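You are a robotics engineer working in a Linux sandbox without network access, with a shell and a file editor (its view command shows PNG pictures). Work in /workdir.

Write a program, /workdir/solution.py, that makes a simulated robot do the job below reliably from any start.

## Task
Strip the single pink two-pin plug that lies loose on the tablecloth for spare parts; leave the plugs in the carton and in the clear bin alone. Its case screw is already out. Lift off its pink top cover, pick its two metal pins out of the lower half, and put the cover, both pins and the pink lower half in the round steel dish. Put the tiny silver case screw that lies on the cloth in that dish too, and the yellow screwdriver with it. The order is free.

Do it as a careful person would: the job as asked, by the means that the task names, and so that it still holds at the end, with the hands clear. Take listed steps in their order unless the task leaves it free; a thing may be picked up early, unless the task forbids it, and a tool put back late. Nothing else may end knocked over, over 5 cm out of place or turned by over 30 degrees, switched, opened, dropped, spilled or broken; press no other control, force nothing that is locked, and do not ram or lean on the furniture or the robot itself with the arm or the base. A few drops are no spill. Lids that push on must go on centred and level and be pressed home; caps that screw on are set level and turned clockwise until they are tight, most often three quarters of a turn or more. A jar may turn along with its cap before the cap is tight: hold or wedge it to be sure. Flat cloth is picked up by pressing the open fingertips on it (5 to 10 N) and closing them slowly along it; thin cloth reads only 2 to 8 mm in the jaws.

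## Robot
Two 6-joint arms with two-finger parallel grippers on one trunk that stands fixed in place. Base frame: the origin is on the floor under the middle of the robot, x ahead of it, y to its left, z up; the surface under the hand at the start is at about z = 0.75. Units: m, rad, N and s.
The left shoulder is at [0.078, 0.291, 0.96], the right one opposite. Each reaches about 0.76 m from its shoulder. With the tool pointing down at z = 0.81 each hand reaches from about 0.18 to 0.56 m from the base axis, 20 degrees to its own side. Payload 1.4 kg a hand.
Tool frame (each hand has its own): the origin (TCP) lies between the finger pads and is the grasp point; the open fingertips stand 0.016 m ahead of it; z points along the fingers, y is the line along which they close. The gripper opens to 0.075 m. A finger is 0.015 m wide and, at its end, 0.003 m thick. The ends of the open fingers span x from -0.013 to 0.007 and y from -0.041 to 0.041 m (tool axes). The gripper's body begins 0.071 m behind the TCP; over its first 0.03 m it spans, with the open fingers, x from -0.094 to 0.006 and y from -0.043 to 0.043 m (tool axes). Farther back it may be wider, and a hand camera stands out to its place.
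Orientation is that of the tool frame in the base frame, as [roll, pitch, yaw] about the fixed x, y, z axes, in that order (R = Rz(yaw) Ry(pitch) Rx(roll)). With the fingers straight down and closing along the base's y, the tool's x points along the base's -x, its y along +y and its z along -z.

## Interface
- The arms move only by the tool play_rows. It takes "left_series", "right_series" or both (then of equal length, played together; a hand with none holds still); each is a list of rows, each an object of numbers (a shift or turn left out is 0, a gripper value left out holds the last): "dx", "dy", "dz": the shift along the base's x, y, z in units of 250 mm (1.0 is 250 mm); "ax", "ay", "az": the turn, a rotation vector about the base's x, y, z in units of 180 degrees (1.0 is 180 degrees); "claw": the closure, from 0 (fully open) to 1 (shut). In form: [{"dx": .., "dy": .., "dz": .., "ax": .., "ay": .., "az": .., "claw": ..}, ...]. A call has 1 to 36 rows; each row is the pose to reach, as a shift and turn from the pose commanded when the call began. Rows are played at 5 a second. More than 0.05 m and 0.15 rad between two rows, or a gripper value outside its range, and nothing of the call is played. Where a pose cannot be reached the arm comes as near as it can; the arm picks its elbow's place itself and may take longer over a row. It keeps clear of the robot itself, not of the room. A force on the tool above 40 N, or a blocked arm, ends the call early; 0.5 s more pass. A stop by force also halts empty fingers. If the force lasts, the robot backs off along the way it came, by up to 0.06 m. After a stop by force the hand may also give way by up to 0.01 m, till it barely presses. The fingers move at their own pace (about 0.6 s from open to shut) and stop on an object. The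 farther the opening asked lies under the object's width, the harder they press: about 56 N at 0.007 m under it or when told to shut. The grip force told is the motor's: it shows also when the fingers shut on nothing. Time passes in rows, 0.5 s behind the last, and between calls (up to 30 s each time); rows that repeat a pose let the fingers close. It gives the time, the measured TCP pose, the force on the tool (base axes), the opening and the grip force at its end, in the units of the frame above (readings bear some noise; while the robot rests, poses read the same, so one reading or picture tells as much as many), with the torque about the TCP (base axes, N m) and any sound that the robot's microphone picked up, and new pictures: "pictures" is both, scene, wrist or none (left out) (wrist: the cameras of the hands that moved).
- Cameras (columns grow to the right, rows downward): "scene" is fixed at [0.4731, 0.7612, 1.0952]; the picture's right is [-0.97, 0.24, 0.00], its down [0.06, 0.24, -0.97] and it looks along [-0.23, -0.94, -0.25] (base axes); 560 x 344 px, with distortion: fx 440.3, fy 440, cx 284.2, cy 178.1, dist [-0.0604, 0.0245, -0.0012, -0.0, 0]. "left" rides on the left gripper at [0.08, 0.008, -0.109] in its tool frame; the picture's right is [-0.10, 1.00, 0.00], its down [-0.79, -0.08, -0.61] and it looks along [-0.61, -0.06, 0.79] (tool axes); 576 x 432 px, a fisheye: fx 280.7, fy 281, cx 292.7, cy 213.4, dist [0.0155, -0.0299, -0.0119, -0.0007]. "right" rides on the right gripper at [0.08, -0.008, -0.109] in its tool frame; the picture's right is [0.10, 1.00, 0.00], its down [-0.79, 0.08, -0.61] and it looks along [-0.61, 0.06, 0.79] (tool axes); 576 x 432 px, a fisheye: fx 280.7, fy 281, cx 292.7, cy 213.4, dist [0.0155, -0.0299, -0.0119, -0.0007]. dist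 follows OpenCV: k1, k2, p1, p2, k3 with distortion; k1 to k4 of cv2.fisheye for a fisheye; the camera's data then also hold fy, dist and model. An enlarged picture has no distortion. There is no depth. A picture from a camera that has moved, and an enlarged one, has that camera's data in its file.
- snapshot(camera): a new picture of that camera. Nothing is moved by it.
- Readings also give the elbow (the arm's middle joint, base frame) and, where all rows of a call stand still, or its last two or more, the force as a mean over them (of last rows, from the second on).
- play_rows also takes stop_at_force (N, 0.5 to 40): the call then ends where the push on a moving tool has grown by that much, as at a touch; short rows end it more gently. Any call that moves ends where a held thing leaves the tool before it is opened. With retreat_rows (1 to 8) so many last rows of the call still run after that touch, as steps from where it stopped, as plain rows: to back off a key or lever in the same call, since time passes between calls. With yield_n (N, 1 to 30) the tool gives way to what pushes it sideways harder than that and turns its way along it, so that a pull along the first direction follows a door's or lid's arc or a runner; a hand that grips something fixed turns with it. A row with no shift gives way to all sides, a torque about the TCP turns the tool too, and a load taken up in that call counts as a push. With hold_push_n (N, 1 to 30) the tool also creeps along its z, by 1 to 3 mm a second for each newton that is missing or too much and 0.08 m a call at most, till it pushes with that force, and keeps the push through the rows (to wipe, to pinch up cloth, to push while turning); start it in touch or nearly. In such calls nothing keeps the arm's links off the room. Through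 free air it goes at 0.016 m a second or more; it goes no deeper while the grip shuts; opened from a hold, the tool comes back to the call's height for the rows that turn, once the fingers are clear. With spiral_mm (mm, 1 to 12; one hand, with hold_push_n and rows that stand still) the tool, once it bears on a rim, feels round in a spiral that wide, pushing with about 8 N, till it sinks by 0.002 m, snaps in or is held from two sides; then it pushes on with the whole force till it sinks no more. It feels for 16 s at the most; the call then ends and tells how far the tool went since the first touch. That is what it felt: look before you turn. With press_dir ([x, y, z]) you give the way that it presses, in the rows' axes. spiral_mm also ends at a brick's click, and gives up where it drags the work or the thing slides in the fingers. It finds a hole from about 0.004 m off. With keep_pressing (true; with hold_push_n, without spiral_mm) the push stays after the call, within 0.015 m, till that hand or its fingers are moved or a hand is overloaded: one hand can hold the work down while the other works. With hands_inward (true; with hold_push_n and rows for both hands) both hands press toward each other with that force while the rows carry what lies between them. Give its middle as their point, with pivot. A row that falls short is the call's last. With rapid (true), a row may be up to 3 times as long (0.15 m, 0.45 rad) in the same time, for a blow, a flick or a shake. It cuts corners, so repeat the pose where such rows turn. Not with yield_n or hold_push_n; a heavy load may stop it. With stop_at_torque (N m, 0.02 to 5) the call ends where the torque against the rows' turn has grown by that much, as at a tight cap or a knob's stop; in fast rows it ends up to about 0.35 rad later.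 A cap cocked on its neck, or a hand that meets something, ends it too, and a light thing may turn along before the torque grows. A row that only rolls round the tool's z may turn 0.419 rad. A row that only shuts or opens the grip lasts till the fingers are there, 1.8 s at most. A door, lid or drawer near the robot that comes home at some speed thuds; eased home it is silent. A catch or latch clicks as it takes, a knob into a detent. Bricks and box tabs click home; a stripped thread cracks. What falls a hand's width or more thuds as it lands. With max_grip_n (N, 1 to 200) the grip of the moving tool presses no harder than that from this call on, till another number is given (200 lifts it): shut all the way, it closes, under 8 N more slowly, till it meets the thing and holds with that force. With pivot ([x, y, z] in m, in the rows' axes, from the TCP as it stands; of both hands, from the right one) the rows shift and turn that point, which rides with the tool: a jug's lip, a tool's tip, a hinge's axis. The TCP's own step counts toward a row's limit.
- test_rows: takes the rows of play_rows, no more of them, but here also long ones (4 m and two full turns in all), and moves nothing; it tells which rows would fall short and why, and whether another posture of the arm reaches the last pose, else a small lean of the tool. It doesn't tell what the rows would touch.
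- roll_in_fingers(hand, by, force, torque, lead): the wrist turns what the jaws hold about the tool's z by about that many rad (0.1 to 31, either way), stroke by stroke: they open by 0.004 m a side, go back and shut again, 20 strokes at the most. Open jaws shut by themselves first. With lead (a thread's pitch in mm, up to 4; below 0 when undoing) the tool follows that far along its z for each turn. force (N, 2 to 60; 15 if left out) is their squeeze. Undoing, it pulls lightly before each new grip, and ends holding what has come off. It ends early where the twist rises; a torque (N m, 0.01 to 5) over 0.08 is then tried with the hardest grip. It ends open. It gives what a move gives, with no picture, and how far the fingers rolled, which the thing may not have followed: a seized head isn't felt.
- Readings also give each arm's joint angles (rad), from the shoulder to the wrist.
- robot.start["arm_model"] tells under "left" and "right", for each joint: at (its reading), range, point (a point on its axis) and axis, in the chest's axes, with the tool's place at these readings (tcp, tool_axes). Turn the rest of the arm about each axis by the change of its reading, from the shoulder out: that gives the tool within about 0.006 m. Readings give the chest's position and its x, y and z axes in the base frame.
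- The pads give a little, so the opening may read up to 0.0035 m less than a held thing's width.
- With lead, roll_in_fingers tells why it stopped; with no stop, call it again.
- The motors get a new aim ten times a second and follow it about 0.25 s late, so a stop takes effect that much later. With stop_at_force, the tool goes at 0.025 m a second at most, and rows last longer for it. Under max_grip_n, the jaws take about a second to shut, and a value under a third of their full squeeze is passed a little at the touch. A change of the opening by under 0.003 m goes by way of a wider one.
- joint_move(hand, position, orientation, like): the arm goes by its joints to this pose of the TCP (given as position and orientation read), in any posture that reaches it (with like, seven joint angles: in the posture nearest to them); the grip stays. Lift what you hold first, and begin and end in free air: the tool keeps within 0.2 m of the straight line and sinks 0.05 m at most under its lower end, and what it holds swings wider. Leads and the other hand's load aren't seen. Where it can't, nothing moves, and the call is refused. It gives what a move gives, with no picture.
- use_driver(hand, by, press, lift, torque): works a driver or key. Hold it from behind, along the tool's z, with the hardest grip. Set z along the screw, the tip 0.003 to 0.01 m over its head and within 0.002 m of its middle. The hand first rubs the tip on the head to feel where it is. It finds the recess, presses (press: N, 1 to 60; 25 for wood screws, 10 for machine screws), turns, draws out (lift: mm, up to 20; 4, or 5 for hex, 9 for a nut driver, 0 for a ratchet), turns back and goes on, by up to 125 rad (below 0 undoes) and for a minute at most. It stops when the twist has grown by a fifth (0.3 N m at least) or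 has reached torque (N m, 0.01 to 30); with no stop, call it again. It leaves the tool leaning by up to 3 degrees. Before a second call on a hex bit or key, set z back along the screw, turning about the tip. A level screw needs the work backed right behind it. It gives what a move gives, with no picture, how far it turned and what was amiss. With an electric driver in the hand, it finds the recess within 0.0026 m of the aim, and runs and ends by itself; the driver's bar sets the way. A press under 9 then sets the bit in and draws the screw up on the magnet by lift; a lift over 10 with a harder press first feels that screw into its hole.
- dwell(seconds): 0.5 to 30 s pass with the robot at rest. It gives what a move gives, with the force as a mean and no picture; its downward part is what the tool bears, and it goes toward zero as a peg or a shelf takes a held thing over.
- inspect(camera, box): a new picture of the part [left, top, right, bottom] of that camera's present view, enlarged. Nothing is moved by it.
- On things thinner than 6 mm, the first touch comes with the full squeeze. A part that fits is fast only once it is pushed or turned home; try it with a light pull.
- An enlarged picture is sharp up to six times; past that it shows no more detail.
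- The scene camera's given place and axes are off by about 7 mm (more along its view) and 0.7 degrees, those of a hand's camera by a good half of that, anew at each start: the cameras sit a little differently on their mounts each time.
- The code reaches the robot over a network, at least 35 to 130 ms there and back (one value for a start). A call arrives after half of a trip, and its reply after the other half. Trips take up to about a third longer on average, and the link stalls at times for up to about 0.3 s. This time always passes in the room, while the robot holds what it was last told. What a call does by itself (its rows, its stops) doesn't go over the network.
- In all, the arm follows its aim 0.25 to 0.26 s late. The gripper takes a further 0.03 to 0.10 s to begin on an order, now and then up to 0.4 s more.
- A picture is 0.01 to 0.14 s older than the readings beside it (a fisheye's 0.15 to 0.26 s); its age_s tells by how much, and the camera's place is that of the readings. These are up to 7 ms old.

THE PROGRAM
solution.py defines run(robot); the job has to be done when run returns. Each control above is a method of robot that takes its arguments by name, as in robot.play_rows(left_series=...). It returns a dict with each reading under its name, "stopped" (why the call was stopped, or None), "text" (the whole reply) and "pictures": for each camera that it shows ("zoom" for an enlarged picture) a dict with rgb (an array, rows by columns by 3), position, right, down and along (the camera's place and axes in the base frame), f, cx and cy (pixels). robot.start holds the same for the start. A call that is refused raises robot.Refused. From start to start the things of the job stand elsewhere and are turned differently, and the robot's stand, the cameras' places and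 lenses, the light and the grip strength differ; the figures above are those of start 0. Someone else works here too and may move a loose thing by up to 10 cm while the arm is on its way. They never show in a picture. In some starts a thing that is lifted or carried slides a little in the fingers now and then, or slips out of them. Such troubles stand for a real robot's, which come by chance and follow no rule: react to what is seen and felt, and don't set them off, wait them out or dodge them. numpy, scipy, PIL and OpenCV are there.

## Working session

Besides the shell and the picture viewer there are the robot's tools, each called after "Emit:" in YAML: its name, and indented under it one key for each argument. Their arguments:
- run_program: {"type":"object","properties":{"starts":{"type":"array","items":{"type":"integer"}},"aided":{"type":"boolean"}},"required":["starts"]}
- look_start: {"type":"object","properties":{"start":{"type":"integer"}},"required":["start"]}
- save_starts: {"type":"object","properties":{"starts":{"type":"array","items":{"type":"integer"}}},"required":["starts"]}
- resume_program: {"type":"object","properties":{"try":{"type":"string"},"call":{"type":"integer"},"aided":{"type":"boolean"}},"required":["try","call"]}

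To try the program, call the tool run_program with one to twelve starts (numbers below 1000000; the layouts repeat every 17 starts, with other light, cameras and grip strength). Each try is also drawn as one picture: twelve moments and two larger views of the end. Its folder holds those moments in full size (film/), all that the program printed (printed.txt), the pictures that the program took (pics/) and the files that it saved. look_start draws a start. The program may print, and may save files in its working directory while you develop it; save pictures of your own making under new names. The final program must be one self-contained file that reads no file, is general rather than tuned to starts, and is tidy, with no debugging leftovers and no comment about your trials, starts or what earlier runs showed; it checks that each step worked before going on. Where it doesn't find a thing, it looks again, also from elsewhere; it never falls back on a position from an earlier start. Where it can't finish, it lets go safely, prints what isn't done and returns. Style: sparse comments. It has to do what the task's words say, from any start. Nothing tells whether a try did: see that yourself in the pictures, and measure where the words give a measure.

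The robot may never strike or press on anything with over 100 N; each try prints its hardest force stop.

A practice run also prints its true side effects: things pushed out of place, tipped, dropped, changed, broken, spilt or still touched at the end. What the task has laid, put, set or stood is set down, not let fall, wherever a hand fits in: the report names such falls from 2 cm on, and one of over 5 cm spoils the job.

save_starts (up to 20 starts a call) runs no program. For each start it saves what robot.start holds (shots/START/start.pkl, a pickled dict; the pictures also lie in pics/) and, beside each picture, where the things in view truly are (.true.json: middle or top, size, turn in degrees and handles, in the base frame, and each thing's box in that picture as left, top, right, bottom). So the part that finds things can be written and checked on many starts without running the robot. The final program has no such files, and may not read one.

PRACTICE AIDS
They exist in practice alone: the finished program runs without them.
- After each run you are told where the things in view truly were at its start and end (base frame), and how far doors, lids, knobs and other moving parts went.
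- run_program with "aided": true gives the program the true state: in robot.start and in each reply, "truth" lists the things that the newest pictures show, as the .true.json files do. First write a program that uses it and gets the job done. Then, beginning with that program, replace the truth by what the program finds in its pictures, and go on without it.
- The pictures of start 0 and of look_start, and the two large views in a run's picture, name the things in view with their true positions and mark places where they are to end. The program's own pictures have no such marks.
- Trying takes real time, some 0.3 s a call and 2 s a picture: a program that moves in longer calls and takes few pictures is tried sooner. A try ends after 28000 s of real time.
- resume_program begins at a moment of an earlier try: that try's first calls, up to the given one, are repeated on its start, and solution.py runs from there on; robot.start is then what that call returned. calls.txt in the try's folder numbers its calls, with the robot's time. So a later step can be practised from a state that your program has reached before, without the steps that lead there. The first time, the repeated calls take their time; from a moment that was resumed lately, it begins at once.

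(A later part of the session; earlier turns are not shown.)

```bash
cd /workdir && sed -n 420,830p solution.py
```

```text
CELL = 0.0015
ORIGIN = np.array([0.0, -0.72, TABLE])
MAP_SHAPE = (570, 1000)


def cell_points(ij, z=TABLE):
    ij = np.asarray(ij, float)
    return np.concatenate([ORIGIN[:2] + ij * CELL, np.full(ij.shape[:-1] + (1,), z)], -1)


def cells_of(points):
    return (np.asarray(points)[..., :2] - ORIGIN[:2]) / CELL


def on_map(layer, points):
    return sample(layer, cells_of(points)[..., ::-1], cv2.INTER_NEAREST)


def pattern_of(view):
    """The cloth's pattern in the picture, laid on the map at even contrast, and its weight (0 if unseen)."""
    if 'grey' not in view.cache:
        colour = blur(view.rgb.astype(np.float32), 2) + 15
        view.cache['grey'] = np.sqrt(view.rgb.mean(2, dtype=np.float32) + 4), colour.min(2) > 0.6 * colour.max(2)
    grey, colourless = view.cache['grey']
    coarse = np.stack(np.meshgrid(*(np.arange(0, n, 5) + 2 for n in MAP_SHAPE), indexing='ij'), -1)
    d = (cell_points(coarse) - view.t) @ view.R
    range2 = (d * d).sum(-1)
    footprint = range2 / (view.t[2] - TABLE) / view.focal[0]
    weight = np.where((footprint < 0.004) & (d[..., 2] > 0.45 * np.sqrt(range2)),
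                      np.maximum(footprint / 0.001, 0.8) ** -2, 0)
    u = cv2.resize(view.pixels(d).astype(np.float32), MAP_SHAPE[::-1], interpolation=cv2.INTER_CUBIC)
    weight = cv2.resize(weight.astype(np.float32), MAP_SHAPE[::-1], interpolation=cv2.INTER_NEAREST)
    weight *= cv2.erode(cv2.remap(view.clear * colourless, u, None, cv2.INTER_NEAREST), disc(1))
    seen = (weight > 0).astype(np.float32)

    def smooth(a, size):
        total, count = (cv2.blur(cv2.blur(b, (size, size)), (size, size)) for b in (a * seen, seen))
        return total / (count + 1e-3)

    grey = cv2.remap(grey, u, None, cv2.INTER_LINEAR)
    pattern = smooth(grey, 3) - smooth(grey, 15)
    pattern /= np.sqrt(smooth(pattern * pattern, 29) + 0.03)
    return np.clip(pattern, -2.5, 2.5) * seen, weight


def features_of(pattern, weight):
    image, mask = np.uint8(pattern * 50 + 128), cv2.erode(np.uint8(weight > 0), disc(5))
    marks, looks = cv2.SIFT_create(2000).detectAndCompute(image, mask)
    return np.reshape([mark.pt[::-1] for mark in marks], (-1, 2)), looks


def match_features(a, b):
    """Pairs of table points with like features in a and b, where the two may be centimetres apart."""
    none = np.zeros((2, 0, 3))
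    if min(len(a[0]), len(b[0])) < 10:
        return none
    near = norm(a[0][:, None] - b[0], axis=2) < 0.1 / CELL
    unlike = np.where(near, (a[1] ** 2).sum(1)[:, None] + (b[1] ** 2).sum(1) - 2 * a[1] @ b[1].T, np.inf)
    least, second = np.partition(unlike, 1, axis=1)[:, :2].T
    good = (least < 0.6 * second) & (least <= unlike.min(0)[unlike.argmin(1)])
    if good.sum() < 12:
        return none
    first, other = a[0][good], b[0][unlike.argmin(1)[good]]
    agree = cv2.findHomography(first, other, cv2.RANSAC, 1.5)[1].ravel() > 0
    return cell_points([first[agree], other[agree]]) if agree.sum() >= 12 else none


def match_patches(a, b, search, step, least):
    """Pairs of nearby table points at which the patterns a and b look alike."""
    half = 13
    whole = cv2.blur(np.uint8((a[1] > 0) & (b[1] > 0)) * 100, (2 * half + 1,) * 2) > 97
    edge, found = half + search, []
    for i, j in np.argwhere(whole[edge:-edge:step, edge:-edge:step]) * step + edge:
        score = cv2.matchTemplate(b[0][i - edge:i + edge + 1, j - edge:j + edge + 1],
                                  a[0][i - half:i + half + 1, j - half:j + half + 1], cv2.TM_CCOEFF_NORMED)
        _, best, _, (x, y) = cv2.minMaxLoc(score)
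        if best > least and 0 < min(x, y) and max(x, y) < 2 * search:
            fine = [0.5 * (s[0] - s[2]) / (s[0] - 2 * s[1] + s[2] - 1e-9)
                    for s in (score[y - 1:y + 2, x], score[y, x - 1:x + 2])]
            found.append([(i, j), (i + y - search + fine[0], j + x - search + fine[1])])
    return np.swapaxes(cell_points(np.reshape(found, (-1, 2, 2))), 0, 1)


def landing(t, R, rays):
    """Where rays meet the table, and how that moves with a turn and a shift of the camera."""
    d = apply(R, rays)
    arm = d * (TABLE - t[..., 2:]) / d[:, 2:]
    flat = np.concatenate([np.broadcast_to(np.eye(2), (len(d), 2, 2)), -d[:, :2, None] / d[:, 2:, None]], 2)
    spin = np.stack([np.cross(axis, arm) for axis in np.eye(3)], -1)
    return (t + arm)[:, :2], np.concatenate([flat @ spin, flat], 2)


class ClothMap:
    def __init__(self, views):
        self.total, self.weight = np.zeros((2, *MAP_SHAPE), np.float32)
        self.sums = np.zeros((3, *MAP_SHAPE), np.float32)
        for view in views:
            self.add(view)

    def add(self, view):
        pattern, weight = pattern_of(view)
        self.total += pattern * weight
        self.weight += weight
        self.sums += [pattern * np.sqrt(weight), pattern * pattern * weight, np.sqrt(weight)]

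    def table(self):
        """Where pictures agree on the pattern, and the hull of that: the bare cloth and the table."""
        agreement = (self.sums[0] ** 2 - self.sums[1]) / (self.sums[2] ** 2 - self.weight + 1e-3)
        bare = cv2.morphologyEx(np.uint8(blur(agreement, 7) > 0.3), cv2.MORPH_OPEN, disc(8))
        _, labels, stats, _ = cv2.connectedComponentsWithStats(bare)
        if len(stats) < 2:
            raise Trouble('the tablecloth is not in sight')
        bare = np.uint8(labels == 1 + np.argmax(stats[1:, cv2.CC_STAT_AREA]))
        hull = cv2.fillConvexPoly(np.zeros_like(bare), cv2.convexHull(cv2.findNonZero(bare)), 1)
        return cv2.morphologyEx(bare, cv2.MORPH_CLOSE, disc(12)), hull

    def locate(self, view, rough=False):
        """Corrects the view's pose so that it fits the map; False if it does not."""
        known = self.total / (self.weight + 1e-9), self.weight
        t0, R0 = view.t, view.R
        prior = np.r_[[0.04 if rough else 0.01] * 3, [0.015 if rough else 0.003] * 3] ** -2.0
        stages = [(lambda seen: match_features(features_of(*seen), features_of(*known)), 0.002),
                  (lambda seen: match_patches(seen, known, 6, 14, 0.6), 0.001),
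                  (lambda seen: match_patches(seen, known, 3, 9, 0.7), 0.0003)]
        for match, noise in stages[not rough:]:
            a, b = match(pattern_of(view))
            miss = np.zeros(0)
            if len(a) < 8:
                break
            rays = view.rays(view.project(a))
            for widen in (8, 4, 2, 1, 1, 1):
                at, J = landing(view.t, view.R, rays)
                error = at - b[:, :2]
                miss = norm(error, axis=1)
                w = 0.25 / ((widen * noise) ** 2 + miss ** 2)
                moved = np.r_[turn_between(R0, view.R), view.t - t0]
                step = -np.linalg.solve(np.einsum('n,nij,nik->jk', w, J, J) + np.diag(prior),
                                        np.einsum('n,nij,ni->j', w, J, error) + prior * moved)
                view.R, view.t = turn(step[:3]) @ view.R, view.t + step[3:]
        if (miss < 0.0007).sum() < max(15, 0.5 * len(miss)):
            view.t, view.R = t0, R0
            return False
        return True


def adjust_bundle(views, marks, match, noise):
    """Moves the views till their matched marks agree; gives each one's count of matches that do."""
    pairs = []
    for i, first in enumerate(views):
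        for j, second in enumerate(views[:i]):
            a, b = match(marks[i], marks[j])
            if len(a) > 3:
                pairs.append((i, j, first.rays(first.project(a)), second.rays(second.project(b))))
    before = [(v.t, v.R) for v in views]
    n, prior = len(views), np.repeat((0.05, 0.02), 3) ** -2.0
    for widen in (16, 8, 4, 2, 1, 1, 1, 1, 1):
        H, g, shrink, counts = np.kron(np.eye(n), np.diag(prior)), np.zeros((n, 6)), np.zeros(n), np.zeros(n)
        for i, j, rays_i, rays_j in pairs:
            a, Ja = landing(views[i].t, views[i].R, rays_i)
            b, Jb = landing(views[j].t, views[j].R, rays_j)
            miss2 = ((a - b) ** 2).sum(1)
            w = 0.25 / ((widen * noise) ** 2 + miss2)
            J, index = np.concatenate([Ja, -Jb], 2), np.r_[6 * i:6 * i + 6, 6 * j:6 * j + 6]
            H[np.ix_(index, index)] += np.einsum('n,nij,nik->jk', w, J, J)
            g.ravel()[index] += np.einsum('n,nij,ni->j', w, J, a - b)
            shrink[[i, j]] += w @ miss2 / (views[i].t[2] + views[j].t[2] - 2 * TABLE)
            counts[[i, j]] += (miss2 < (2.5 * noise) ** 2).sum()
        # A smaller map has smaller misses; that must not count as a better fit.
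        g[:, 5] -= shrink
        g += prior * [np.r_[turn_between(R, v.R), v.t - t] for v, (t, R) in zip(views, before)]
        for v, step in zip(views, -np.linalg.solve(H, g.ravel()).reshape(n, 6)):
            v.R, v.t = turn(step[:3]) @ v.R, v.t + step[3:]
    return counts


def regauge(g, t, R):
    """Shifts, turns and scales camera poses about the table's plane."""
    middle, spin = np.array([0.4, 0, TABLE]), turn(g[2] * UP)
    return middle + [g[0], g[1], 0] + (1 + g[3]) * (t - middle) @ spin.T, spin @ R


def fit_arms(arms):
    """Finds the arms' errors together with the map's true place and scale, which it returns."""
    def misfit(x):
        return np.concatenate([arm.misfit(e, lambda t, R: regauge(x[:4], t, R))
                               for arm, e in zip(arms, x[4:].reshape(len(arms), -1))])

    x = least_squares(misfit, np.r_[np.zeros(4), np.tile(ERROR_MEAN, len(arms))], loss='soft_l1', f_scale=2,
                      x_scale=np.r_[[0.01] * 4, np.tile(ERROR_SPREAD, len(arms))], max_nfev=25).x
    for arm, e in zip(arms, x[4:].reshape(len(arms), -1)):
        arm.errors, arm.drift = e, (np.eye(3), np.zeros(3))
        arm.sightings = [(q, *regauge(x[:4], t, R)) for q, t, R in arm.sightings]
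    return x[:4]


RIM, RIM_RADIUS = TABLE + 0.042, 0.075
FLOOR, FLOOR_RADIUS = TABLE + 0.014, 0.0635
# Boxes (from x, to x, half width, bottom, top) about the place where a thing is gripped.
# A shell is the cover or the lower half by itself.
SHAPES = {'plug': [(-0.0215, 0.0215, 0.014, 0, 0.016)],
          'shell': [(-0.0215, 0.0215, 0.014, 0, 0.008)],
          'pin': [(-0.004, 0.004, 0.003, 0, 0.009), (0.004, 0.025, 0.001, 0, 0.007)],
          'flat pin': [(-0.004, 0.004, 0.0045, 0, 0.006), (0.004, 0.025, 0.0032, 0, 0.004)],
          'screw': [(-0.0075, 0.0075, 0.0025, 0, 0.005)],
          'upright screw': [(-0.0025, 0.0025, 0.0025, 0, 0.015)],
          'screwdriver': [(-0.0325, 0.0325, 0.0085, 0, 0.017), (0.0325, 0.1085, 0.002, 0.0065, 0.0105)],
          'leaning screwdriver': [(-0.0325, 0.0325, 0.0085, 0.001, 0.029), (0.0325, 0.1085, 0.002, 0.022, 0.045)]}


def outline(side, step):
    """A clockwise outline from the corners (x, half width, height) of one side, all in mm."""
    side = np.array(side) * 1e-3
    return trace(np.r_[side, side[::-1] * [1, -1, 1], side[:1]], step * 1e-3)


CIRCLE = trace(heading(np.linspace(0, 2 * np.pi, 49)), 1)
ARCH = np.roll(trace(heading(np.linspace(0, np.pi, 9)), 1), 1, -1)
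PLUG_SIDE = [(-21.3, 12), (-17, 9.8), (-12.8, 9), (-8.5, 10.3), (-3.5, 13.8), (21.3, 13.8)]
HANDLE_SIDE = [(-34, 3), (-32, 6.8), (-24, 8.5), (0, 8.5), (12, 7.4), (19, 6.2), (25, 7.4), (31, 7.4), (34, 3)]
OUTLINES = {'plug': outline([(x, y, 15.6) for x, y in PLUG_SIDE], 2),
            'shell': outline([(x, y, 7.6) for x, y in PLUG_SIDE], 2),
            'pin': outline([(-4, 3, 6.8), (4, 3, 6.8), (4, 0.75, 6.5), (24, 0.75, 6.5)], 1),
            'flat pin': outline([(-4, 3.5, 5.8), (4, 3.5, 5.8), (4, 3.1, 3.7), (24, 3.1, 3.7)], 1),
            'screw': np.r_[trace(np.array([(5.3, -1.4, 2.4), (-7.4, -1.4, 1.4), (-7.4, 1.4, 1.4), (5.3, 1.4, 2.4)]) * 1e-3, 7e-4),
                           0.0026 * ARCH + (0.0056, 0, 0.0026), 0.0025 * ARCH + (0.0071, 0, 0.0026)],
            'screwdriver': outline([(36, 1.7, 8.5), (85, 1.7, 8.5)], 2),
            'leaning screwdriver': outline([(x, y, 16 + 0.22 * x) for x, y in HANDLE_SIDE], 2)}
LEAST_SCORE = {'screw': 0.4, 'pin': 0.3, 'shell': 0.3, 'screwdriver': 0.22}
DISH_OUTLINE = np.r_[CIRCLE * RIM_RADIUS + (RIM - TABLE) * UP, CIRCLE * FLOOR_RADIUS + 0.012 * UP]


class Thing:
    def __init__(self, shape, p, yaw, score=1.0, base=TABLE):
        self.shape, self.score = shape, score
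        self.kind = 'shell' if shape == 'plug' else shape.split()[-1]
        self.p, self.yaw = np.r_[p[:2], base], yaw
        self.R = turn(yaw * UP)
        self.height = SHAPES[shape][0][-1]

    def points(self, step=0.003):
        boxes = [grid(np.linspace(a, b, int((b - a) / step) + 2), np.linspace(-w, w, int(2 * w / step) + 2), (low, high))
                 for a, b, w, low, high in SHAPES[self.shape]]
        return self.p + np.concatenate(boxes) @ self.R.T

    def boxes(self, grow):
        return [self.p + grid((a - grow, b + grow), (-w - grow, w + grow), (low, high + grow)) @ self.R.T
                for a, b, w, low, high in SHAPES[self.shape]]

    def carried(self, grip, p, R, base):
        """The thing as it lies on the base, once the fingers have taken it from the grip to this pose."""
        change = R @ grip.R.T
        axis = change @ heading(self.yaw)
        shape = self.shape if self.kind != 'screwdriver' else 'leaning screwdriver' if base == FLOOR else 'screwdriver'
        return Thing(shape, p + change @ (self.p - grip.p), np.arctan2(axis[1], axis[0]), base=base)

    def distance(self, points):
        """How far the points lie from the thing, seen from above."""
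        return norm((np.asarray(points)[..., None, :] - self.points(0.008))[..., :2], axis=-1).min(-1)


def dish_points(dish):
    return dish + np.r_[CIRCLE[:, 0] * (RIM_RADIUS + 0.002) + (RIM - TABLE) * UP, CIRCLE[:, 0] * 0.068]


def near_part(view, z):
    """The near part of a wide picture from above, a millimetre to the pixel, and its colours against the cloth's."""
    half = min(1.5 * (view.t[2] - TABLE), 0.36)
    above = view.from_above(np.r_[view.t[:2] + 0.5 * half * view.R[:2, 2], z], half, 1000)
    rgb = above.rgb.astype(np.float32) + 4
    greyish = (above.clear > 0) & (rgb.min(2) > 0.55 * rgb.max(2))
    return above, np.moveaxis(rgb / (np.median(rgb[greyish], 0) if greyish.any() else 255), -1, 0)


def patches(mask, close, trim):
    """The connected parts of the mask, with gaps and spurs of up to these radii gone."""
    solid = cv2.morphologyEx(mask.astype(np.uint8), cv2.MORPH_CLOSE, disc(close))
    count, labels, stats, _ = cv2.connectedComponentsWithStats(cv2.morphologyEx(solid, cv2.MORPH_OPEN, disc(trim)))
    return [labels == k for k in range(1, count) if stats[k, cv2.CC_STAT_AREA] > 30]


def points_of(view, mask, z):
    return view.ground(np.argwhere(mask)[:, ::-1], z)


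def axis_of(points):
    """The middle, direction, length and width of a patch."""
    mean = points.mean(0)
    along = np.linalg.eigh(np.cov(points[:, :2].T))[1][:, 1]
    yaw = np.arctan2(along[1], along[0])
    local = (points - mean) @ turn(yaw * UP)
    return mean + turn(yaw * UP) @ (local.min(0) + local.max(0)) / 2, yaw, *np.ptp(local, axis=0)[:2]


def find_dish(views, around, half):
    """The dish's middle on the table, or None."""
    def score(x, soft):
        lines = DISH_OUTLINE + np.c_[x, np.full(len(x), TABLE)][:, None, None]
        each = [view.edge_match(view.project(lines), soft) * (view.slope(lines[:, :, 0]) < 2) for view in views]
        return np.sort(np.mean(each, 2), 0)[-3:].mean(0)

    guesses = grid(span(half, 0.004), span(half, 0.004))
    top, x = best_of(score, guesses[norm(guesses, axis=1) <= half] + around[:2], [0.004, 0.004], 3.5)
    return np.r_[x, TABLE] if top > 0.26 else None


def fit_lines(view, shape, lines, guesses, steps, base):
    """The thing whose lines, shifted and turned by about one of the guesses (x, y, yaw), best lie on edges."""
    def score(x, soft):
        moved = lines.reshape(-1, 3) @ turn(-x[:, 2:] * UP) + np.c_[x[:, :2], np.full(len(x), base)][:, None]
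        top = moved.reshape(len(x), *lines.shape)
        match = view.edge_match(view.project(top), soft)
        if 'screw' not in shape:
            along, sight = top[:, :, 1] - top[:, :, 0], view.t - top[:, :, 0]
            facing = along[..., 0] * sight[..., 1] > along[..., 1] * sight[..., 0]
            foot = view.edge_match(view.project(top * [1, 1, 0] + (base + 0.0004) * UP), soft)
            match = np.where(facing, 0.4 * match + 0.6 * foot, match)
        return match.mean(1)

    soft = max(0.75 * steps[0] * view.per_metre(np.r_[guesses[0, :2], base]), 1.5)
    top, x = best_of(score, guesses, steps, soft, keep=3)
    return Thing(shape, x, x[2], top, base)


def fit_shapes(view, shapes, middle, yaws, slack, step):
    """Each of the shapes, on the cloth, fitted to the picture about the point in its middle."""
    fits = []
    for shape in shapes:
        near = view.ground(view.project(middle), TABLE + 0.6 * SHAPES[shape][0][-1])
        guesses = grid(near[0] + span(slack, step), near[1] + span(slack, step), np.r_[yaws, yaws + np.pi])
        fits.append(fit_lines(view, shape, OUTLINES[shape], guesses, [step, step, yaws[1] - yaws[0]], TABLE))
    return fits


def best_fit(fits):
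    """The best of the fits, or None if it is a poor one."""
    return max((fit for fit in fits if fit.score > LEAST_SCORE[fit.kind]), key=lambda fit: fit.score, default=None)


def find_shells(view, allowed):
    """What looks like the loose plug or one of its shells in a wide picture."""
    above, (red, _, blue) = near_part(view, TABLE + 0.01)
    coarse = np.clip(np.where(above.clear, red, 1)[::6, ::6] * 40, 0, 255).astype(np.uint8)
    contrast = red / (cv2.resize(cv2.medianBlur(coarse, 15), red.shape) / 40 + 0.01)
    found = []
    for patch in patches((above.clear > 0) & (contrast > 1.35) & (blue > 0.55 * red), 1, 5):
        middle, yaw, length, width = axis_of(points_of(above, patch, TABLE + 0.01))
        if 0.03 < length < 0.075 and 0.02 < width < 0.055 and patch.sum() > 500 and allowed(middle):
            fits = fit_shapes(view, ('plug', 'shell'), middle, yaw + span(0.8, 0.15), 0.0061, 0.002)
            thing = max(fits, key=lambda fit: fit.score)
            thing.score *= min(1, np.median(contrast[patch]) / 2.2)
            found.append(thing)
    return [thing for thing in found if thing.score > 0.33]


def fit_shell(view, guess, plug_odds):
    """The whole plug or one shell where a close view from above bears the guess out, or None."""
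    plug, shell = fit_shapes(view, ('plug', 'shell'), guess.p + 0.6 * guess.height * UP, guess.yaw + span(0.25, 0.06),
                             0.0061, 0.0015)
    return best_fit([plug if plug_odds * plug.score > shell.score else shell])


def stands_out(view, thing):
    """Whether the place of a shell is much lighter than the cloth about it."""
    def redness(points):
        return np.median(sample(view.rgb, view.project(points[view.sees(points)]))[:, 0])

    top = thing.p + grid(span(0.019, 0.001), span(0.008, 0.001), [0.006]) @ thing.R.T
    about = thing.p + np.r_[0.032 * CIRCLE[:, 0], 0.038 * CIRCLE[:, 0], 0.044 * CIRCLE[:, 0]]
    return view.sees(top).sum() > 20 and redness(top) > 1.35 * redness(about)


def find_handles(view, allowed):
    """Yellow handles in a wide picture, which seldom shows at which end the shaft is."""
    above, (red, green, blue) = near_part(view, TABLE + 0.0085)
    inner = cv2.erode(above.clear, disc(2), borderValue=0)
    found = []
    for patch in patches((above.clear > 0) & (blue < 0.55 * green) & (green > 0.6 * red) & (red > 0.9), 5, 2):
        middle, yaw, length, width = axis_of(points_of(above, patch, TABLE + 0.0085))
        if 0.052 < length < 0.08 and 0.014 < width < 0.03 and patch.sum() > 680 and inner[patch].all() and allowed(middle):
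            found.append(Thing('screwdriver', middle, yaw, 1 / (1 + view.slope(middle))))
    return found


def find_shaft(view, handle):
    """The screwdriver with its shaft at the end where a close view from above shows it, or None."""
    fit, = fit_shapes(view, ['screwdriver'], handle.p + 0.01 * UP, handle.yaw + span(0.07, 0.015), 0.0021, 0.001)
    return Thing('screwdriver', handle.p, fit.yaw) if fit.score > 0.27 else None


def sharp_spots(view):
    """Small sharp patches in a close view from above, as (mask, whether seen whole)."""
    mm = view.per_metre(view.ground(view.size / 2)) * 1e-3
    sharp = view.sharpness()[0] * cv2.erode(view.clear, disc(2))
    dense = blur(sharp, 0.5 * mm)
    level = 0.06 + 3 * blur(np.minimum(sharp, 0.15), 12 * mm)
    standing_out = blur(dense, 0.6 * mm) > 1.6 * level
    inner = cv2.erode(view.clear, disc(mm + 2), borderValue=0)
    return [(spot, inner[spot].all()) for spot in patches(dense > level, 1.2 * mm, 0)
            if spot.sum() > 4 * mm * mm and standing_out[spot].any() and np.ptp(np.argwhere(spot), axis=0).max() < 70 * mm]


def lies_there(view, thing, others):
    """Whether a close view from above shows sharp edges at the thing's place that are not the others'."""
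    points = points_of(view, view.sharpness()[0] * cv2.erode(view.clear, disc(2)) > 0.25, thing.p[2] + 0.004)[::3]
    own = np.all([thing.distance(points) < 0.025] + [other.distance(points) > 0.004 for other in others], 0)
    return 3 * own.sum() / view.per_metre(thing.p) ** 2 > 12e-6


def fit_upright_screw(view, spot, base):
    heads = np.unique(np.round(points_of(view, spot, base + 0.014) / 0.0005), axis=0) * 0.0005
```

```bash
cd /workdir && sed -n 830,1215p solution.py
```

```text
    heads = np.unique(np.round(points_of(view, spot, base + 0.014) / 0.0005), axis=0) * 0.0005
    slope, away = view.slope(heads.mean(0)) + 0.01, np.arctan2(*(heads.mean(0) - view.t)[1::-1])
    near = CIRCLE[::2][CIRCLE[::2, :, 0].mean(1) < 0]
    rings = [near * radius + z * UP for radius, z in ((0.0026, 0.013), (0.0021, 0.0143), (-0.0024, 0.0143))]
    shank = [trace([(0, y, 0), (0, y, max(0.013 - 0.003 / slope, 0.001))], 0.0006 / slope) for y in (-0.0012, 0.0012)]
    guesses = np.c_[heads[:, :2], np.full(len(heads), away)]
    return fit_lines(view, 'upright screw', np.concatenate(rings + shank), guesses, [0.0005, 0.0005, 0.01], base)


def find_in_dish(view, shapes):
    """The best fit of one of the shapes, or None. The steel mirrors colours, so only sharp edges count here."""
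    per_metre = view.per_metre(view.ground(view.size / 2, FLOOR))
    sharp = np.float32(view.sharpness()[0] * cv2.erode(view.clear, disc(2)) > 0.2)
    if sharp.sum() < 4e-6 * per_metre ** 2:
        return None
    fits = []
    for shape in shapes:
        _, size, _, _, height = SHAPES[shape][0]
        rich = cv2.filter2D(sharp, -1, np.float32(disc((size + 0.003) * per_metre)))
        spot, step = rich > 0.5 * rich.max(), 0.002 if size > 0.01 else 0.0008
        if shape == 'upright screw':
            fits.append(fit_upright_screw(view, spot, FLOOR))
        else:
            places = np.unique(np.round(points_of(view, spot, FLOOR + 0.6 * height)[:, :2] / step), axis=0) * step
            guesses = np.array([(x, y, yaw) for x, y in places for yaw in np.arange(0, 2 * np.pi, 0.07)])
            fits.append(fit_lines(view, shape, OUTLINES[shape], guesses, [step, step, 0.07], FLOOR))
    return best_fit(fits)


def find_small(view):
    """The pins and screws on the cloth in a close view from above."""
    if not view.clear.any():
        return []
    rgb = blur(view.rgb.astype(np.float32), 1.5) + 4
    red, green, blue = np.moveaxis(rgb / np.median(rgb[view.clear > 0], 0), -1, 0)
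    brassy = (blue < 0.62 * red) & (green > 0.6 * red) & (blue < 0.8 * green)
    mm = view.per_metre(view.ground(view.size / 2)) * 1e-3
    for patch in patches(brassy, mm, mm):
        brassy &= ~patch | (np.ptp(np.argwhere(patch), axis=0).max() < 25 * mm)
    spots, groups = sharp_spots(view), []
    middles = np.array([np.argwhere(spot).mean(0) for spot, _ in spots])
    for (spot, whole), at in zip(spots, middles):
        crowded = (norm(middles - at, axis=1) < 20 * mm).sum() > 3
        if crowded:
            continue
        filled = cv2.morphologyEx(spot.astype(np.uint8), cv2.MORPH_CLOSE, disc(3 * mm)) > 0
        blocks = [block for block in patches(filled & brassy, mm, 1.8 * mm) if 28 < block.sum() / mm ** 2 < 150]
        middle, yaw, length, width = axis_of(points_of(view, spot, TABLE + 0.004))
        groups += [fit_shapes(view, ('pin', 'flat pin'), points_of(view, block, TABLE + 0.005).mean(0),
                              np.arange(0, np.pi, 0.05), 0.0017, 0.0008) for block in blocks]
        if whole and not blocks and length < 0.03 and width < 0.011:
            groups.append([fit_upright_screw(view, spot, TABLE),
                           *fit_shapes(view, ['screw'], middle, yaw + span(0.21, 0.1), 0.0031, 0.0006)])
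    return [best_fit(fits) for fits in groups if best_fit(fits)]


# Poses of the left hand (x, y, z, yaw, pitch); the right hand's are mirrored.
SURVEY = [(0.40, 0.16, 0.93, -0.3, 0.0), (0.38, 0.13, 0.86, 0.7, 0.0), (0.53, 0.14, 0.88, -0.2, 0.45),
          (0.48, 0.34, 0.92, 0.5, 0.15), (0.33, 0.33, 0.85, -1.2, -0.1), (0.29, 0.17, 0.90, -0.5, -0.25)]
PARK = (0.25, 0.42, 0.92, 0.6, 0.0)


def hand_pose(arm, x, y, z, yaw, pitch):
    return np.array([x, arm.side * y, z]), attitude(arm.side * yaw, pitch)


class Rig:
    """The robot, moving and seeing in the frame of the cloth map."""

    def __init__(self, robot):
        self.robot = robot
        self.arms = [Arm(robot.start, name) for name in ('left', 'right')]
        self.cloth, self.views = ClothMap([]), []
        self.bare = self.table = None

    def other(self, arm):
        return self.arms[arm.side > 0]

    def call(self, name, **arguments):
        try:
            reply = getattr(self.robot, name)(**arguments)
        except self.robot.Refused as refusal:
            raise Trouble(f'{name} was refused: {refusal}')
        for arm in self.arms:
            if arm.name + '_position' in reply:
                arm.read(reply)
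        return reply

    def play(self, aims, **options):
        """Plays joint aims {arm: rows}."""
        count = max(map(len, aims.values()))
        aims = {arm: list(q) + [q[-1]] * (count - len(q)) for arm, q in aims.items()}
        for first in range(0, count, 36):
            series = {arm.name + '_series': arm.rows(q[first:first + 36], arm.opening) for arm, q in aims.items()}
            reply = self.call('play_rows', **series, pictures='none', **options)
            for arm, q in aims.items():
                arm.aim = q[first:first + 36][-1]
            short = 'out of reach' in reply['text']
            if not reply['stopped'] and not short and any(norm(arm.lead()) > 0.02 for arm in aims):
                self.rest()
                short = any(norm(arm.lead()) > 0.03 for arm in aims)
            if reply['stopped'] or short:
                for arm in aims:
                    arm.aim, arm.astray = arm.q, True
                    arm.least_room = min(arm.least_room + 0.1 * short, 0.55)
                raise Trouble(reply['stopped'] or 'the arm fell short')

    def regain(self, arm):
        """A stop leaves the commanded pose unknown; this sets it anew."""
        aim = arm.q
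        p, R = arm.chain(aim)[:2]
        self.call('joint_move', hand=arm.name, position=p.tolist(), like=np.insert(aim, 2, 0).tolist(),
                  orientation=Rotation.from_matrix(R).as_euler('xyz').tolist())
        arm.aim, arm.astray = aim, False

    def rest(self):
        for _ in range(8):
            before = np.array([arm.pose[0] for arm in self.arms])
            self.call('dwell', seconds=0.5)
            if np.abs([arm.pose[0] for arm in self.arms] - before).max() < 0.0005:
                break

    def move(self, arm, *poses, speed=0.03):
        if poses:
            aims = arm.path(poses, speed)
            self.play({arm: aims + aims[-1:] * 2})

    def grip(self, arm, opening, **options):
        arm.opening = min(opening, FULL_OPEN)
        self.play({arm: [arm.aim] * 3}, **options)

    def settle(self, arm, p, within):
        """Creeps to the place and takes the strain off the sticky joints; False if something is in the way."""
        for tries in range(30):
            error = p - arm.pose[0]
            if norm(error * [0.6, 0.6, 1]) < within * (1 + 0.04 * tries) or norm(arm.lead()) > 0.013:
                break
            self.play({arm: [arm.shifted_aim(np.clip(0.6 * error, -0.004, 0.004))] * 2})
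        self.play({arm: [arm.q] * 2})
        return norm(error) < 0.002 + 2 * within

    def place_view(self, arm, picture):
        view = View(picture)
        view.t, view.R = arm.camera(arm.q)[:2]
        p, R = arm.pose
        for side, k in grid((-1, 1), range(len(FINGER) - 1)):
            view.hide(p + finger_points(np.linspace(*FINGER[k:k + 2, 0], 3), side, max(arm.width, 0)) @ R.T)
        view.hide(p + grid((0.008, -0.04, -0.09), (-0.05, 0, 0.05), (-0.075, -0.12)) @ R.T)
        if arm.load is not None:
            view.hide(p + arm.load @ R.T)
        if view.dist is not None:
            view.clear &= cv2.circle(0 * view.clear, np.int32(view.centre), int(view.focal[0]), 1, -1)
        slack = 0.001 if arm.measured else 0.01
        view.clear = cv2.erode(view.clear, disc(1 + slack * view.focal[0] / 0.15))
        return view

    def snapshot(self, arm):
        return self.call('snapshot', camera=arm.name)['pictures'][arm.name]

    def look(self, arm):
        """A hand picture, located on the cloth; the arm learns its true place from it."""
        self.rest()
        view = arm.wide = self.place_view(arm, self.snapshot(arm))
        view.located = self.cloth.locate(view) or self.cloth.locate(view, rough=True)
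        if view.located:
            arm.learn(view)
        return view

    def enlarge(self, arm, u, size):
        u = np.clip(u, size, arm.wide.size - size)
        return self.call('inspect', camera=arm.name, box=np.int32(np.r_[u - size, u + size]).tolist())['pictures']['zoom']

    def zoom(self, arm, point, half):
        """A close view from above, after a look, that reaches up to half metres to each side of the point."""
        wide = arm.wide
        u = wide.project(point)
        size = max(min(half * wide.per_metre(point), (305 - norm(u - wide.centre)) / 1.41, 100), 48)
        view = self.place_view(arm, self.enlarge(arm, u, size))
        return view.from_above(point, half, np.clip(view.per_metre(point), 2500, min(6000, 350 / half)))

    def measure_fingers(self, arm):
        ends = np.array([(-0.012, s * FULL_OPEN / 2, 0) for s in (-1, 1)]) @ arm.mount[0] + arm.tip_in_camera
        arm.measure_fingers([View(self.enlarge(arm, u, 58)) for u in arm.wide.pixels(ends)])

    def survey(self, poses):
        """Maps the cloth with both hands and finds the arms' errors."""
        shots = []
        for k in range(-1, len(poses)):
            if k >= 0:
                aims = {arm: arm.path([hand_pose(arm, *poses[k if arm.side > 0 else -1 - k])], 0.035)
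                        for arm in self.arms}
                self.play({arm: q + q[-1:] * 2 for arm, q in aims.items()})
            self.rest()
            for arm in self.arms:
                picture = self.snapshot(arm)
                arm.wide = View(picture)
                if not arm.measured:
                    self.measure_fingers(arm)
                arm.wide = self.place_view(arm, picture)
                shots.append((arm, arm.q, arm.wide))
        self.calibrate(shots)

    def calibrate(self, shots):
        """Joins the survey's pictures, given as (arm, joint angles, view), into the map."""
        views = [view for _, _, view in shots]
        for _ in range(2):
            counts = adjust_bundle(views, [features_of(*pattern_of(view)) for view in views], match_features, 0.001)
        views = [view for view, count in zip(views, counts) if count > 30]
        for _ in range(2):
            table = ClothMap(views).table()[1]
            marks = [(pattern, weight * table) for pattern, weight in map(pattern_of, views)]
            counts = adjust_bundle(views, marks, lambda a, b: match_patches(a, b, 4, 20, 0.8), 0.0003)
            views = [view for view, count in zip(views, counts) if count > 50]
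        for arm in self.arms:
            arm.sightings = [(q, view.t, view.R) for owner, q, view in shots if owner is arm and view in views]
            if len(arm.sightings) < 3 or not arm.measured:
                raise Trouble(f"the {arm.name} hand's camera could not be calibrated")
        gauge = fit_arms(self.arms)
        self.views = views
        for view in self.views:
            view.t, view.R = regauge(gauge, view.t, view.R)
        self.cloth = ClothMap(self.views)
        self.bare, self.table = self.cloth.table()

    def extend_map(self, view):
        if view.located:
            self.cloth.add(view)
            bare, table = self.cloth.table()
            self.bare, self.table = self.bare | bare, self.table | table


def along(slack):
    """Turns of the hand that put the pads along a thing or nearly so, with their costs."""
    return [(k * np.pi + s * slack, 0.7 * abs(s)) for s in (0, -1, 1) for k in (0, 1)]


def across(place, width, cost):
    return [(place, side * np.pi / 2, width, cost) for side in (1, -1)]


# The soft arms may hang two centimetres under their aim while they travel.
CRUISE = RIM + 0.036
SHELL_HOLDS = [(0.006, 0, 0.028, 0), (0.006, np.pi, 0.028, 0), *across(0, 0.043, 1.5)]
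HANDLE_HOLDS = [(x, t, 0.017, 30 * abs(x) + cost) for x in (0.002, -0.012) for t, cost in along(0.15)]
# For each shape: the ways to hold it (place along it, turn, width, cost), the height of the pads' middle
# and of the fingertips over its base, the most that the fingers may lean sideways, and the squeeze.
GRIPS = {'plug': (SHELL_HOLDS, 0.0135, 0.0117, 0.0, 20),
         'shell': (SHELL_HOLDS, 0.005, 0.002, 0.0, 20),
         'pin': ([(0, t, 0.006, cost) for t, cost in along(0.25)] + across(0.0105, 0.029, 12), 0.004, 0.0015, 0.3, 20),
         'flat pin': ([(0, t, 0.009, cost) for t, cost in along(0.25)] + across(0.0105, 0.029, 12), 0.003, 0.001, 0.1, 20),
         'screw': ([(0.003, t, 0.005, cost) for t, cost in along(0.3)] + across(0, 0.015, 12), 0.002, -0.0005, 0.0, 15),
         'upright screw': ([(0, t, 0.005, 0) for t in np.arange(0, 6.2, 0.3)], 0.012, 0.005, 0.2, 15),
         'screwdriver': (HANDLE_HOLDS, 0.0085, 0.002, 0.3, 35)}


class Hold:
    """A fingertip pose for gripping or letting go."""

    def __init__(self, cost, arm, p, R, width, opening):
        self.cost, self.arm, self.p, self.R, self.width, self.opening = cost, arm, p, R, width, opening


def relief(things, dish, margin):
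    """The heights of what stands on the table, grown sideways by the margin."""
    away = norm(cell_points(np.moveaxis(np.indices(MAP_SHAPE), 0, -1)) - dish, axis=-1)
    heights = np.interp(away, [FLOOR_RADIUS, 0.0705, RIM_RADIUS], [FLOOR, RIM, RIM], right=TABLE).astype(np.float32)
    for thing in things:
        points = thing.points()
        cells = np.clip(np.round(cells_of(points)).astype(int), 0, np.array(MAP_SHAPE) - 1)
        np.maximum.at(heights, tuple(cells.T), points[:, 2])
    return cv2.dilate(heights, disc(margin / CELL))


def touch_height(heights, points, p, R):
    """The fingertips' height at which points that ride with the hand meet the heights, for each pose."""
    offsets = points @ np.swapaxes(R, -1, -2)
    return (on_map(heights, p[..., None, :] + offsets) - offsets[..., 2]).max(-1)


def cruising(p, R, load=None):
    """The place over p at which the open hand and its load just pass over everything."""
    points = hand_points(FULL_OPEN) if load is None else np.r_[hand_points(0.03), load]
    lowest = (points @ np.swapaxes(R, -1, -2))[..., 2].min(-1)
    return np.concatenate([p[..., :2], (CRUISE - lowest)[..., None]], -1)


def posture_cost(arm, p, R, load=None):
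    """Infinite where the pose, or the one over it, is out of reach; high where it nearly is."""
    over = np.maximum(cruising(p, R, load) - 0.015 * UP, p + 0.01 * UP)
    room = np.minimum(arm.reach(p, R)[1], arm.reach(over, R)[1] + 0.15)
    twist = wrap(angles_of(R)[:, 0] - arm.bearing(p))
    return np.where(room > arm.least_room, (twist / 2.2) ** 2 + 6 * (1 - room) ** 2, np.inf)


def plan_look(arms, point, height, twist):
    """The arm and the pose, with the fingertips at the height, from which the point is best seen; or None."""
    slope, turned, lean = grid((0.35, 0.5, 0.65, 0.8), twist + span(1.5, 0.5), np.arange(-0.2, 0.65, 0.1)).T
    plans = []
    for arm in arms:
        yaw = arm.bearing(point) + turned
        R = turn(-lean[:, None] * heading(arm.bearing(point) + np.pi / 2)) @ attitude(yaw)
        ahead = R @ arm.mount[0] @ arm.tip_in_camera
        sight = (slope[:, None] * heading(yaw) - UP) * (height - ahead[:, 2:] - TABLE)
        p = point * [1, 1, 0] + TABLE * UP - sight + ahead
        off_axis = np.arccos((sight * (R @ arm.mount[0][:, 2])).sum(1) / norm(sight, axis=1))
        cost = 5 * slope + (off_axis / 0.5) ** 4 + (lean / 0.4) ** 2 + np.abs(turned - twist) + posture_cost(arm, p, R)
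        k = np.argmin(cost)
        plans.append((cost[k] + 2 * norm(arm.pose[0] - point), arm, p[k], R[k]))
    cost, *plan = min(plans, key=lambda plan: plan[0])
    return plan if np.isfinite(cost) else None


def plan_grip(arms, thing, others, dish):
    """The best way to take the thing, with the way on to the dish in mind; or None."""
    holds, middle, low, lean, _ = GRIPS[thing.shape]
    choice, pitch, roll, gap = grid(range(len(holds)), np.arange(-0.3, 0.71, 0.1), span(lean + 0.01, 0.1), (0.016, 0.01)).T
    place, turned, width, cost = np.array(holds)[choice.astype(int)].T
    R, opening = attitude(thing.yaw + turned, pitch, roll), width + gap
    point = thing.p + place[:, None] * heading(thing.yaw) + middle * UP
    rise = low - middle + 0.005 * np.abs(np.sin(pitch)) + opening / 2 * np.abs(np.sin(roll))
    p = point + R[:, :, 2] * (rise / R[:, 2, 2])[:, None]
    cost = cost + (pitch / 0.45) ** 2 + (roll / 0.2) ** 2 + (gap < 0.015)
    for margin, penalty in ((0.0015, 30), (0.004, 3), (0.008, 1)):
        heights = relief(others, dish, margin)
        heights[heights <= TABLE] -= 0.01
        for size in np.unique(opening):
            same = opening == size
            cost[same] += penalty * (touch_height(heights, hand_points(size), p[same], R[same]) > p[same, 2] - margin / 2)
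    plans = []
    for arm in arms:
        needed = (arm.radius(dish) - 0.48) / 0.23
        carry = 6 if needed > 0.6 else np.minimum((np.maximum(needed - pitch, 0) / 0.3) ** 2, 6) + max(needed, 0)
        total = cost + carry + posture_cost(arm, p, R)
        k = np.argmin(total)
        plans.append(Hold(total[k], arm, p[k], R[k], width[k], opening[k]))
    best = min(plans, key=lambda plan: plan.cost)
    return best if np.isfinite(best.cost) else None


def plan_release(grip, thing, others, dish, spots, spot_cost):
    """The best way to set the held thing down at one of the spots, or None."""
    arm, random = grip.arm, np.random.default_rng(0)
    opening = grip.width + 0.008
    load = (thing.points(0.006) - grip.p) @ grip.R
    middle = (thing.p + thing.height / 2 * UP - grip.p) @ grip.R
    _, pitch, roll = angles_of(grip.R)
    tight, roomy = (relief(others, dish, margin) for margin in (0.0045, 0.009))
    count = 5000
    x = np.c_[spots[random.integers(len(spots), size=count), :2], random.uniform(-1.8, 1.8, count),
              pitch + random.uniform(-0.4, 0.7, count) * random.integers(2, size=count),
              roll + random.normal(0, 0.2, count) * random.integers(2, size=count)]
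    best = None
    for spread in (1.0, 0.6, 0.3, 0):
        x[:, 3:] = np.clip(x[:, 3:], -0.4, (0.7, 0.4))
        spot = np.c_[x[:, :2], np.full(len(x), spots[0, 2])]
        R = attitude(arm.bearing(spot) + x[:, 2], x[:, 3], x[:, 4])
        p = spot - R @ middle
        lowest = [np.maximum(touch_height(heights, load, p, R), touch_height(heights, hand_points(opening), p, R))
                  for heights in (tight, roomy)]
        fall = lowest[0] - p[:, 2] - thing.height / 2
        p[:, 2] = lowest[0] + 0.0005
        cost = np.interp(fall, (0, 0.015, 0.035), (0, 5, 25), right=np.inf) + np.minimum((lowest[1] - lowest[0]) / 0.005, 1.5)
        cost += ((x[:, 3] - pitch) / 0.4) ** 2 + ((x[:, 4] - roll) / 0.25) ** 2
        cost += spot_cost(p[:, None] + load @ np.swapaxes(R, 1, 2))
        lean = (R[:, :, 2] * heading(arm.bearing(p))).sum(1)
        order = np.argsort(cost + (x[:, 2] / 2.2) ** 2 + 40 * np.maximum(arm.radius(p) - 0.49 - 0.23 * lean, 0) ** 0.5)[:400]
        cost = cost[order] + posture_cost(arm, p[order], R[order], load)
        k = order[np.argmin(cost)]
        if not np.isfinite(cost.min()):
            break
        best = Hold(cost.min(), arm, p[k], R[k], grip.width, opening)
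        elite = x[order[np.argsort(cost)[:10]]]
        x = np.r_[elite, np.repeat(elite, 100, 0) + spread * random.normal(size=(1000, 5)) * [0.006, 0.006, 0.15, 0.06, 0.04]]
    return best


# What goes in the dish, in order: the places for each kind, along and across the screwdriver's lane.
SEATS = {'screw': [(0.006, 0.0)], 'pin': [(0.027, 0.011), (0.027, -0.011)],
         'shell': [(-0.004, 0.032), (-0.004, -0.032)], 'screwdriver': [(0.0, 0.0)]}
NAMES = {'screw': ['the case screw'], 'pin': ['one pin', 'a second pin'],
         'shell': ['the cover', 'the lower half'], 'screwdriver': ['the screwdriver']}
SMALL = {'pin', 'screw'}
IN_DISH = {'screw': ['upright screw', 'screw'], 'pin': ['pin', 'flat pin'], 'shell': ['shell'],
           'screwdriver': ['leaning screwdriver']}
# The kinds to put away, and the searches (reach, twist of the hand) for what is lacking. Later rounds
# find what lay hidden against other things.
```

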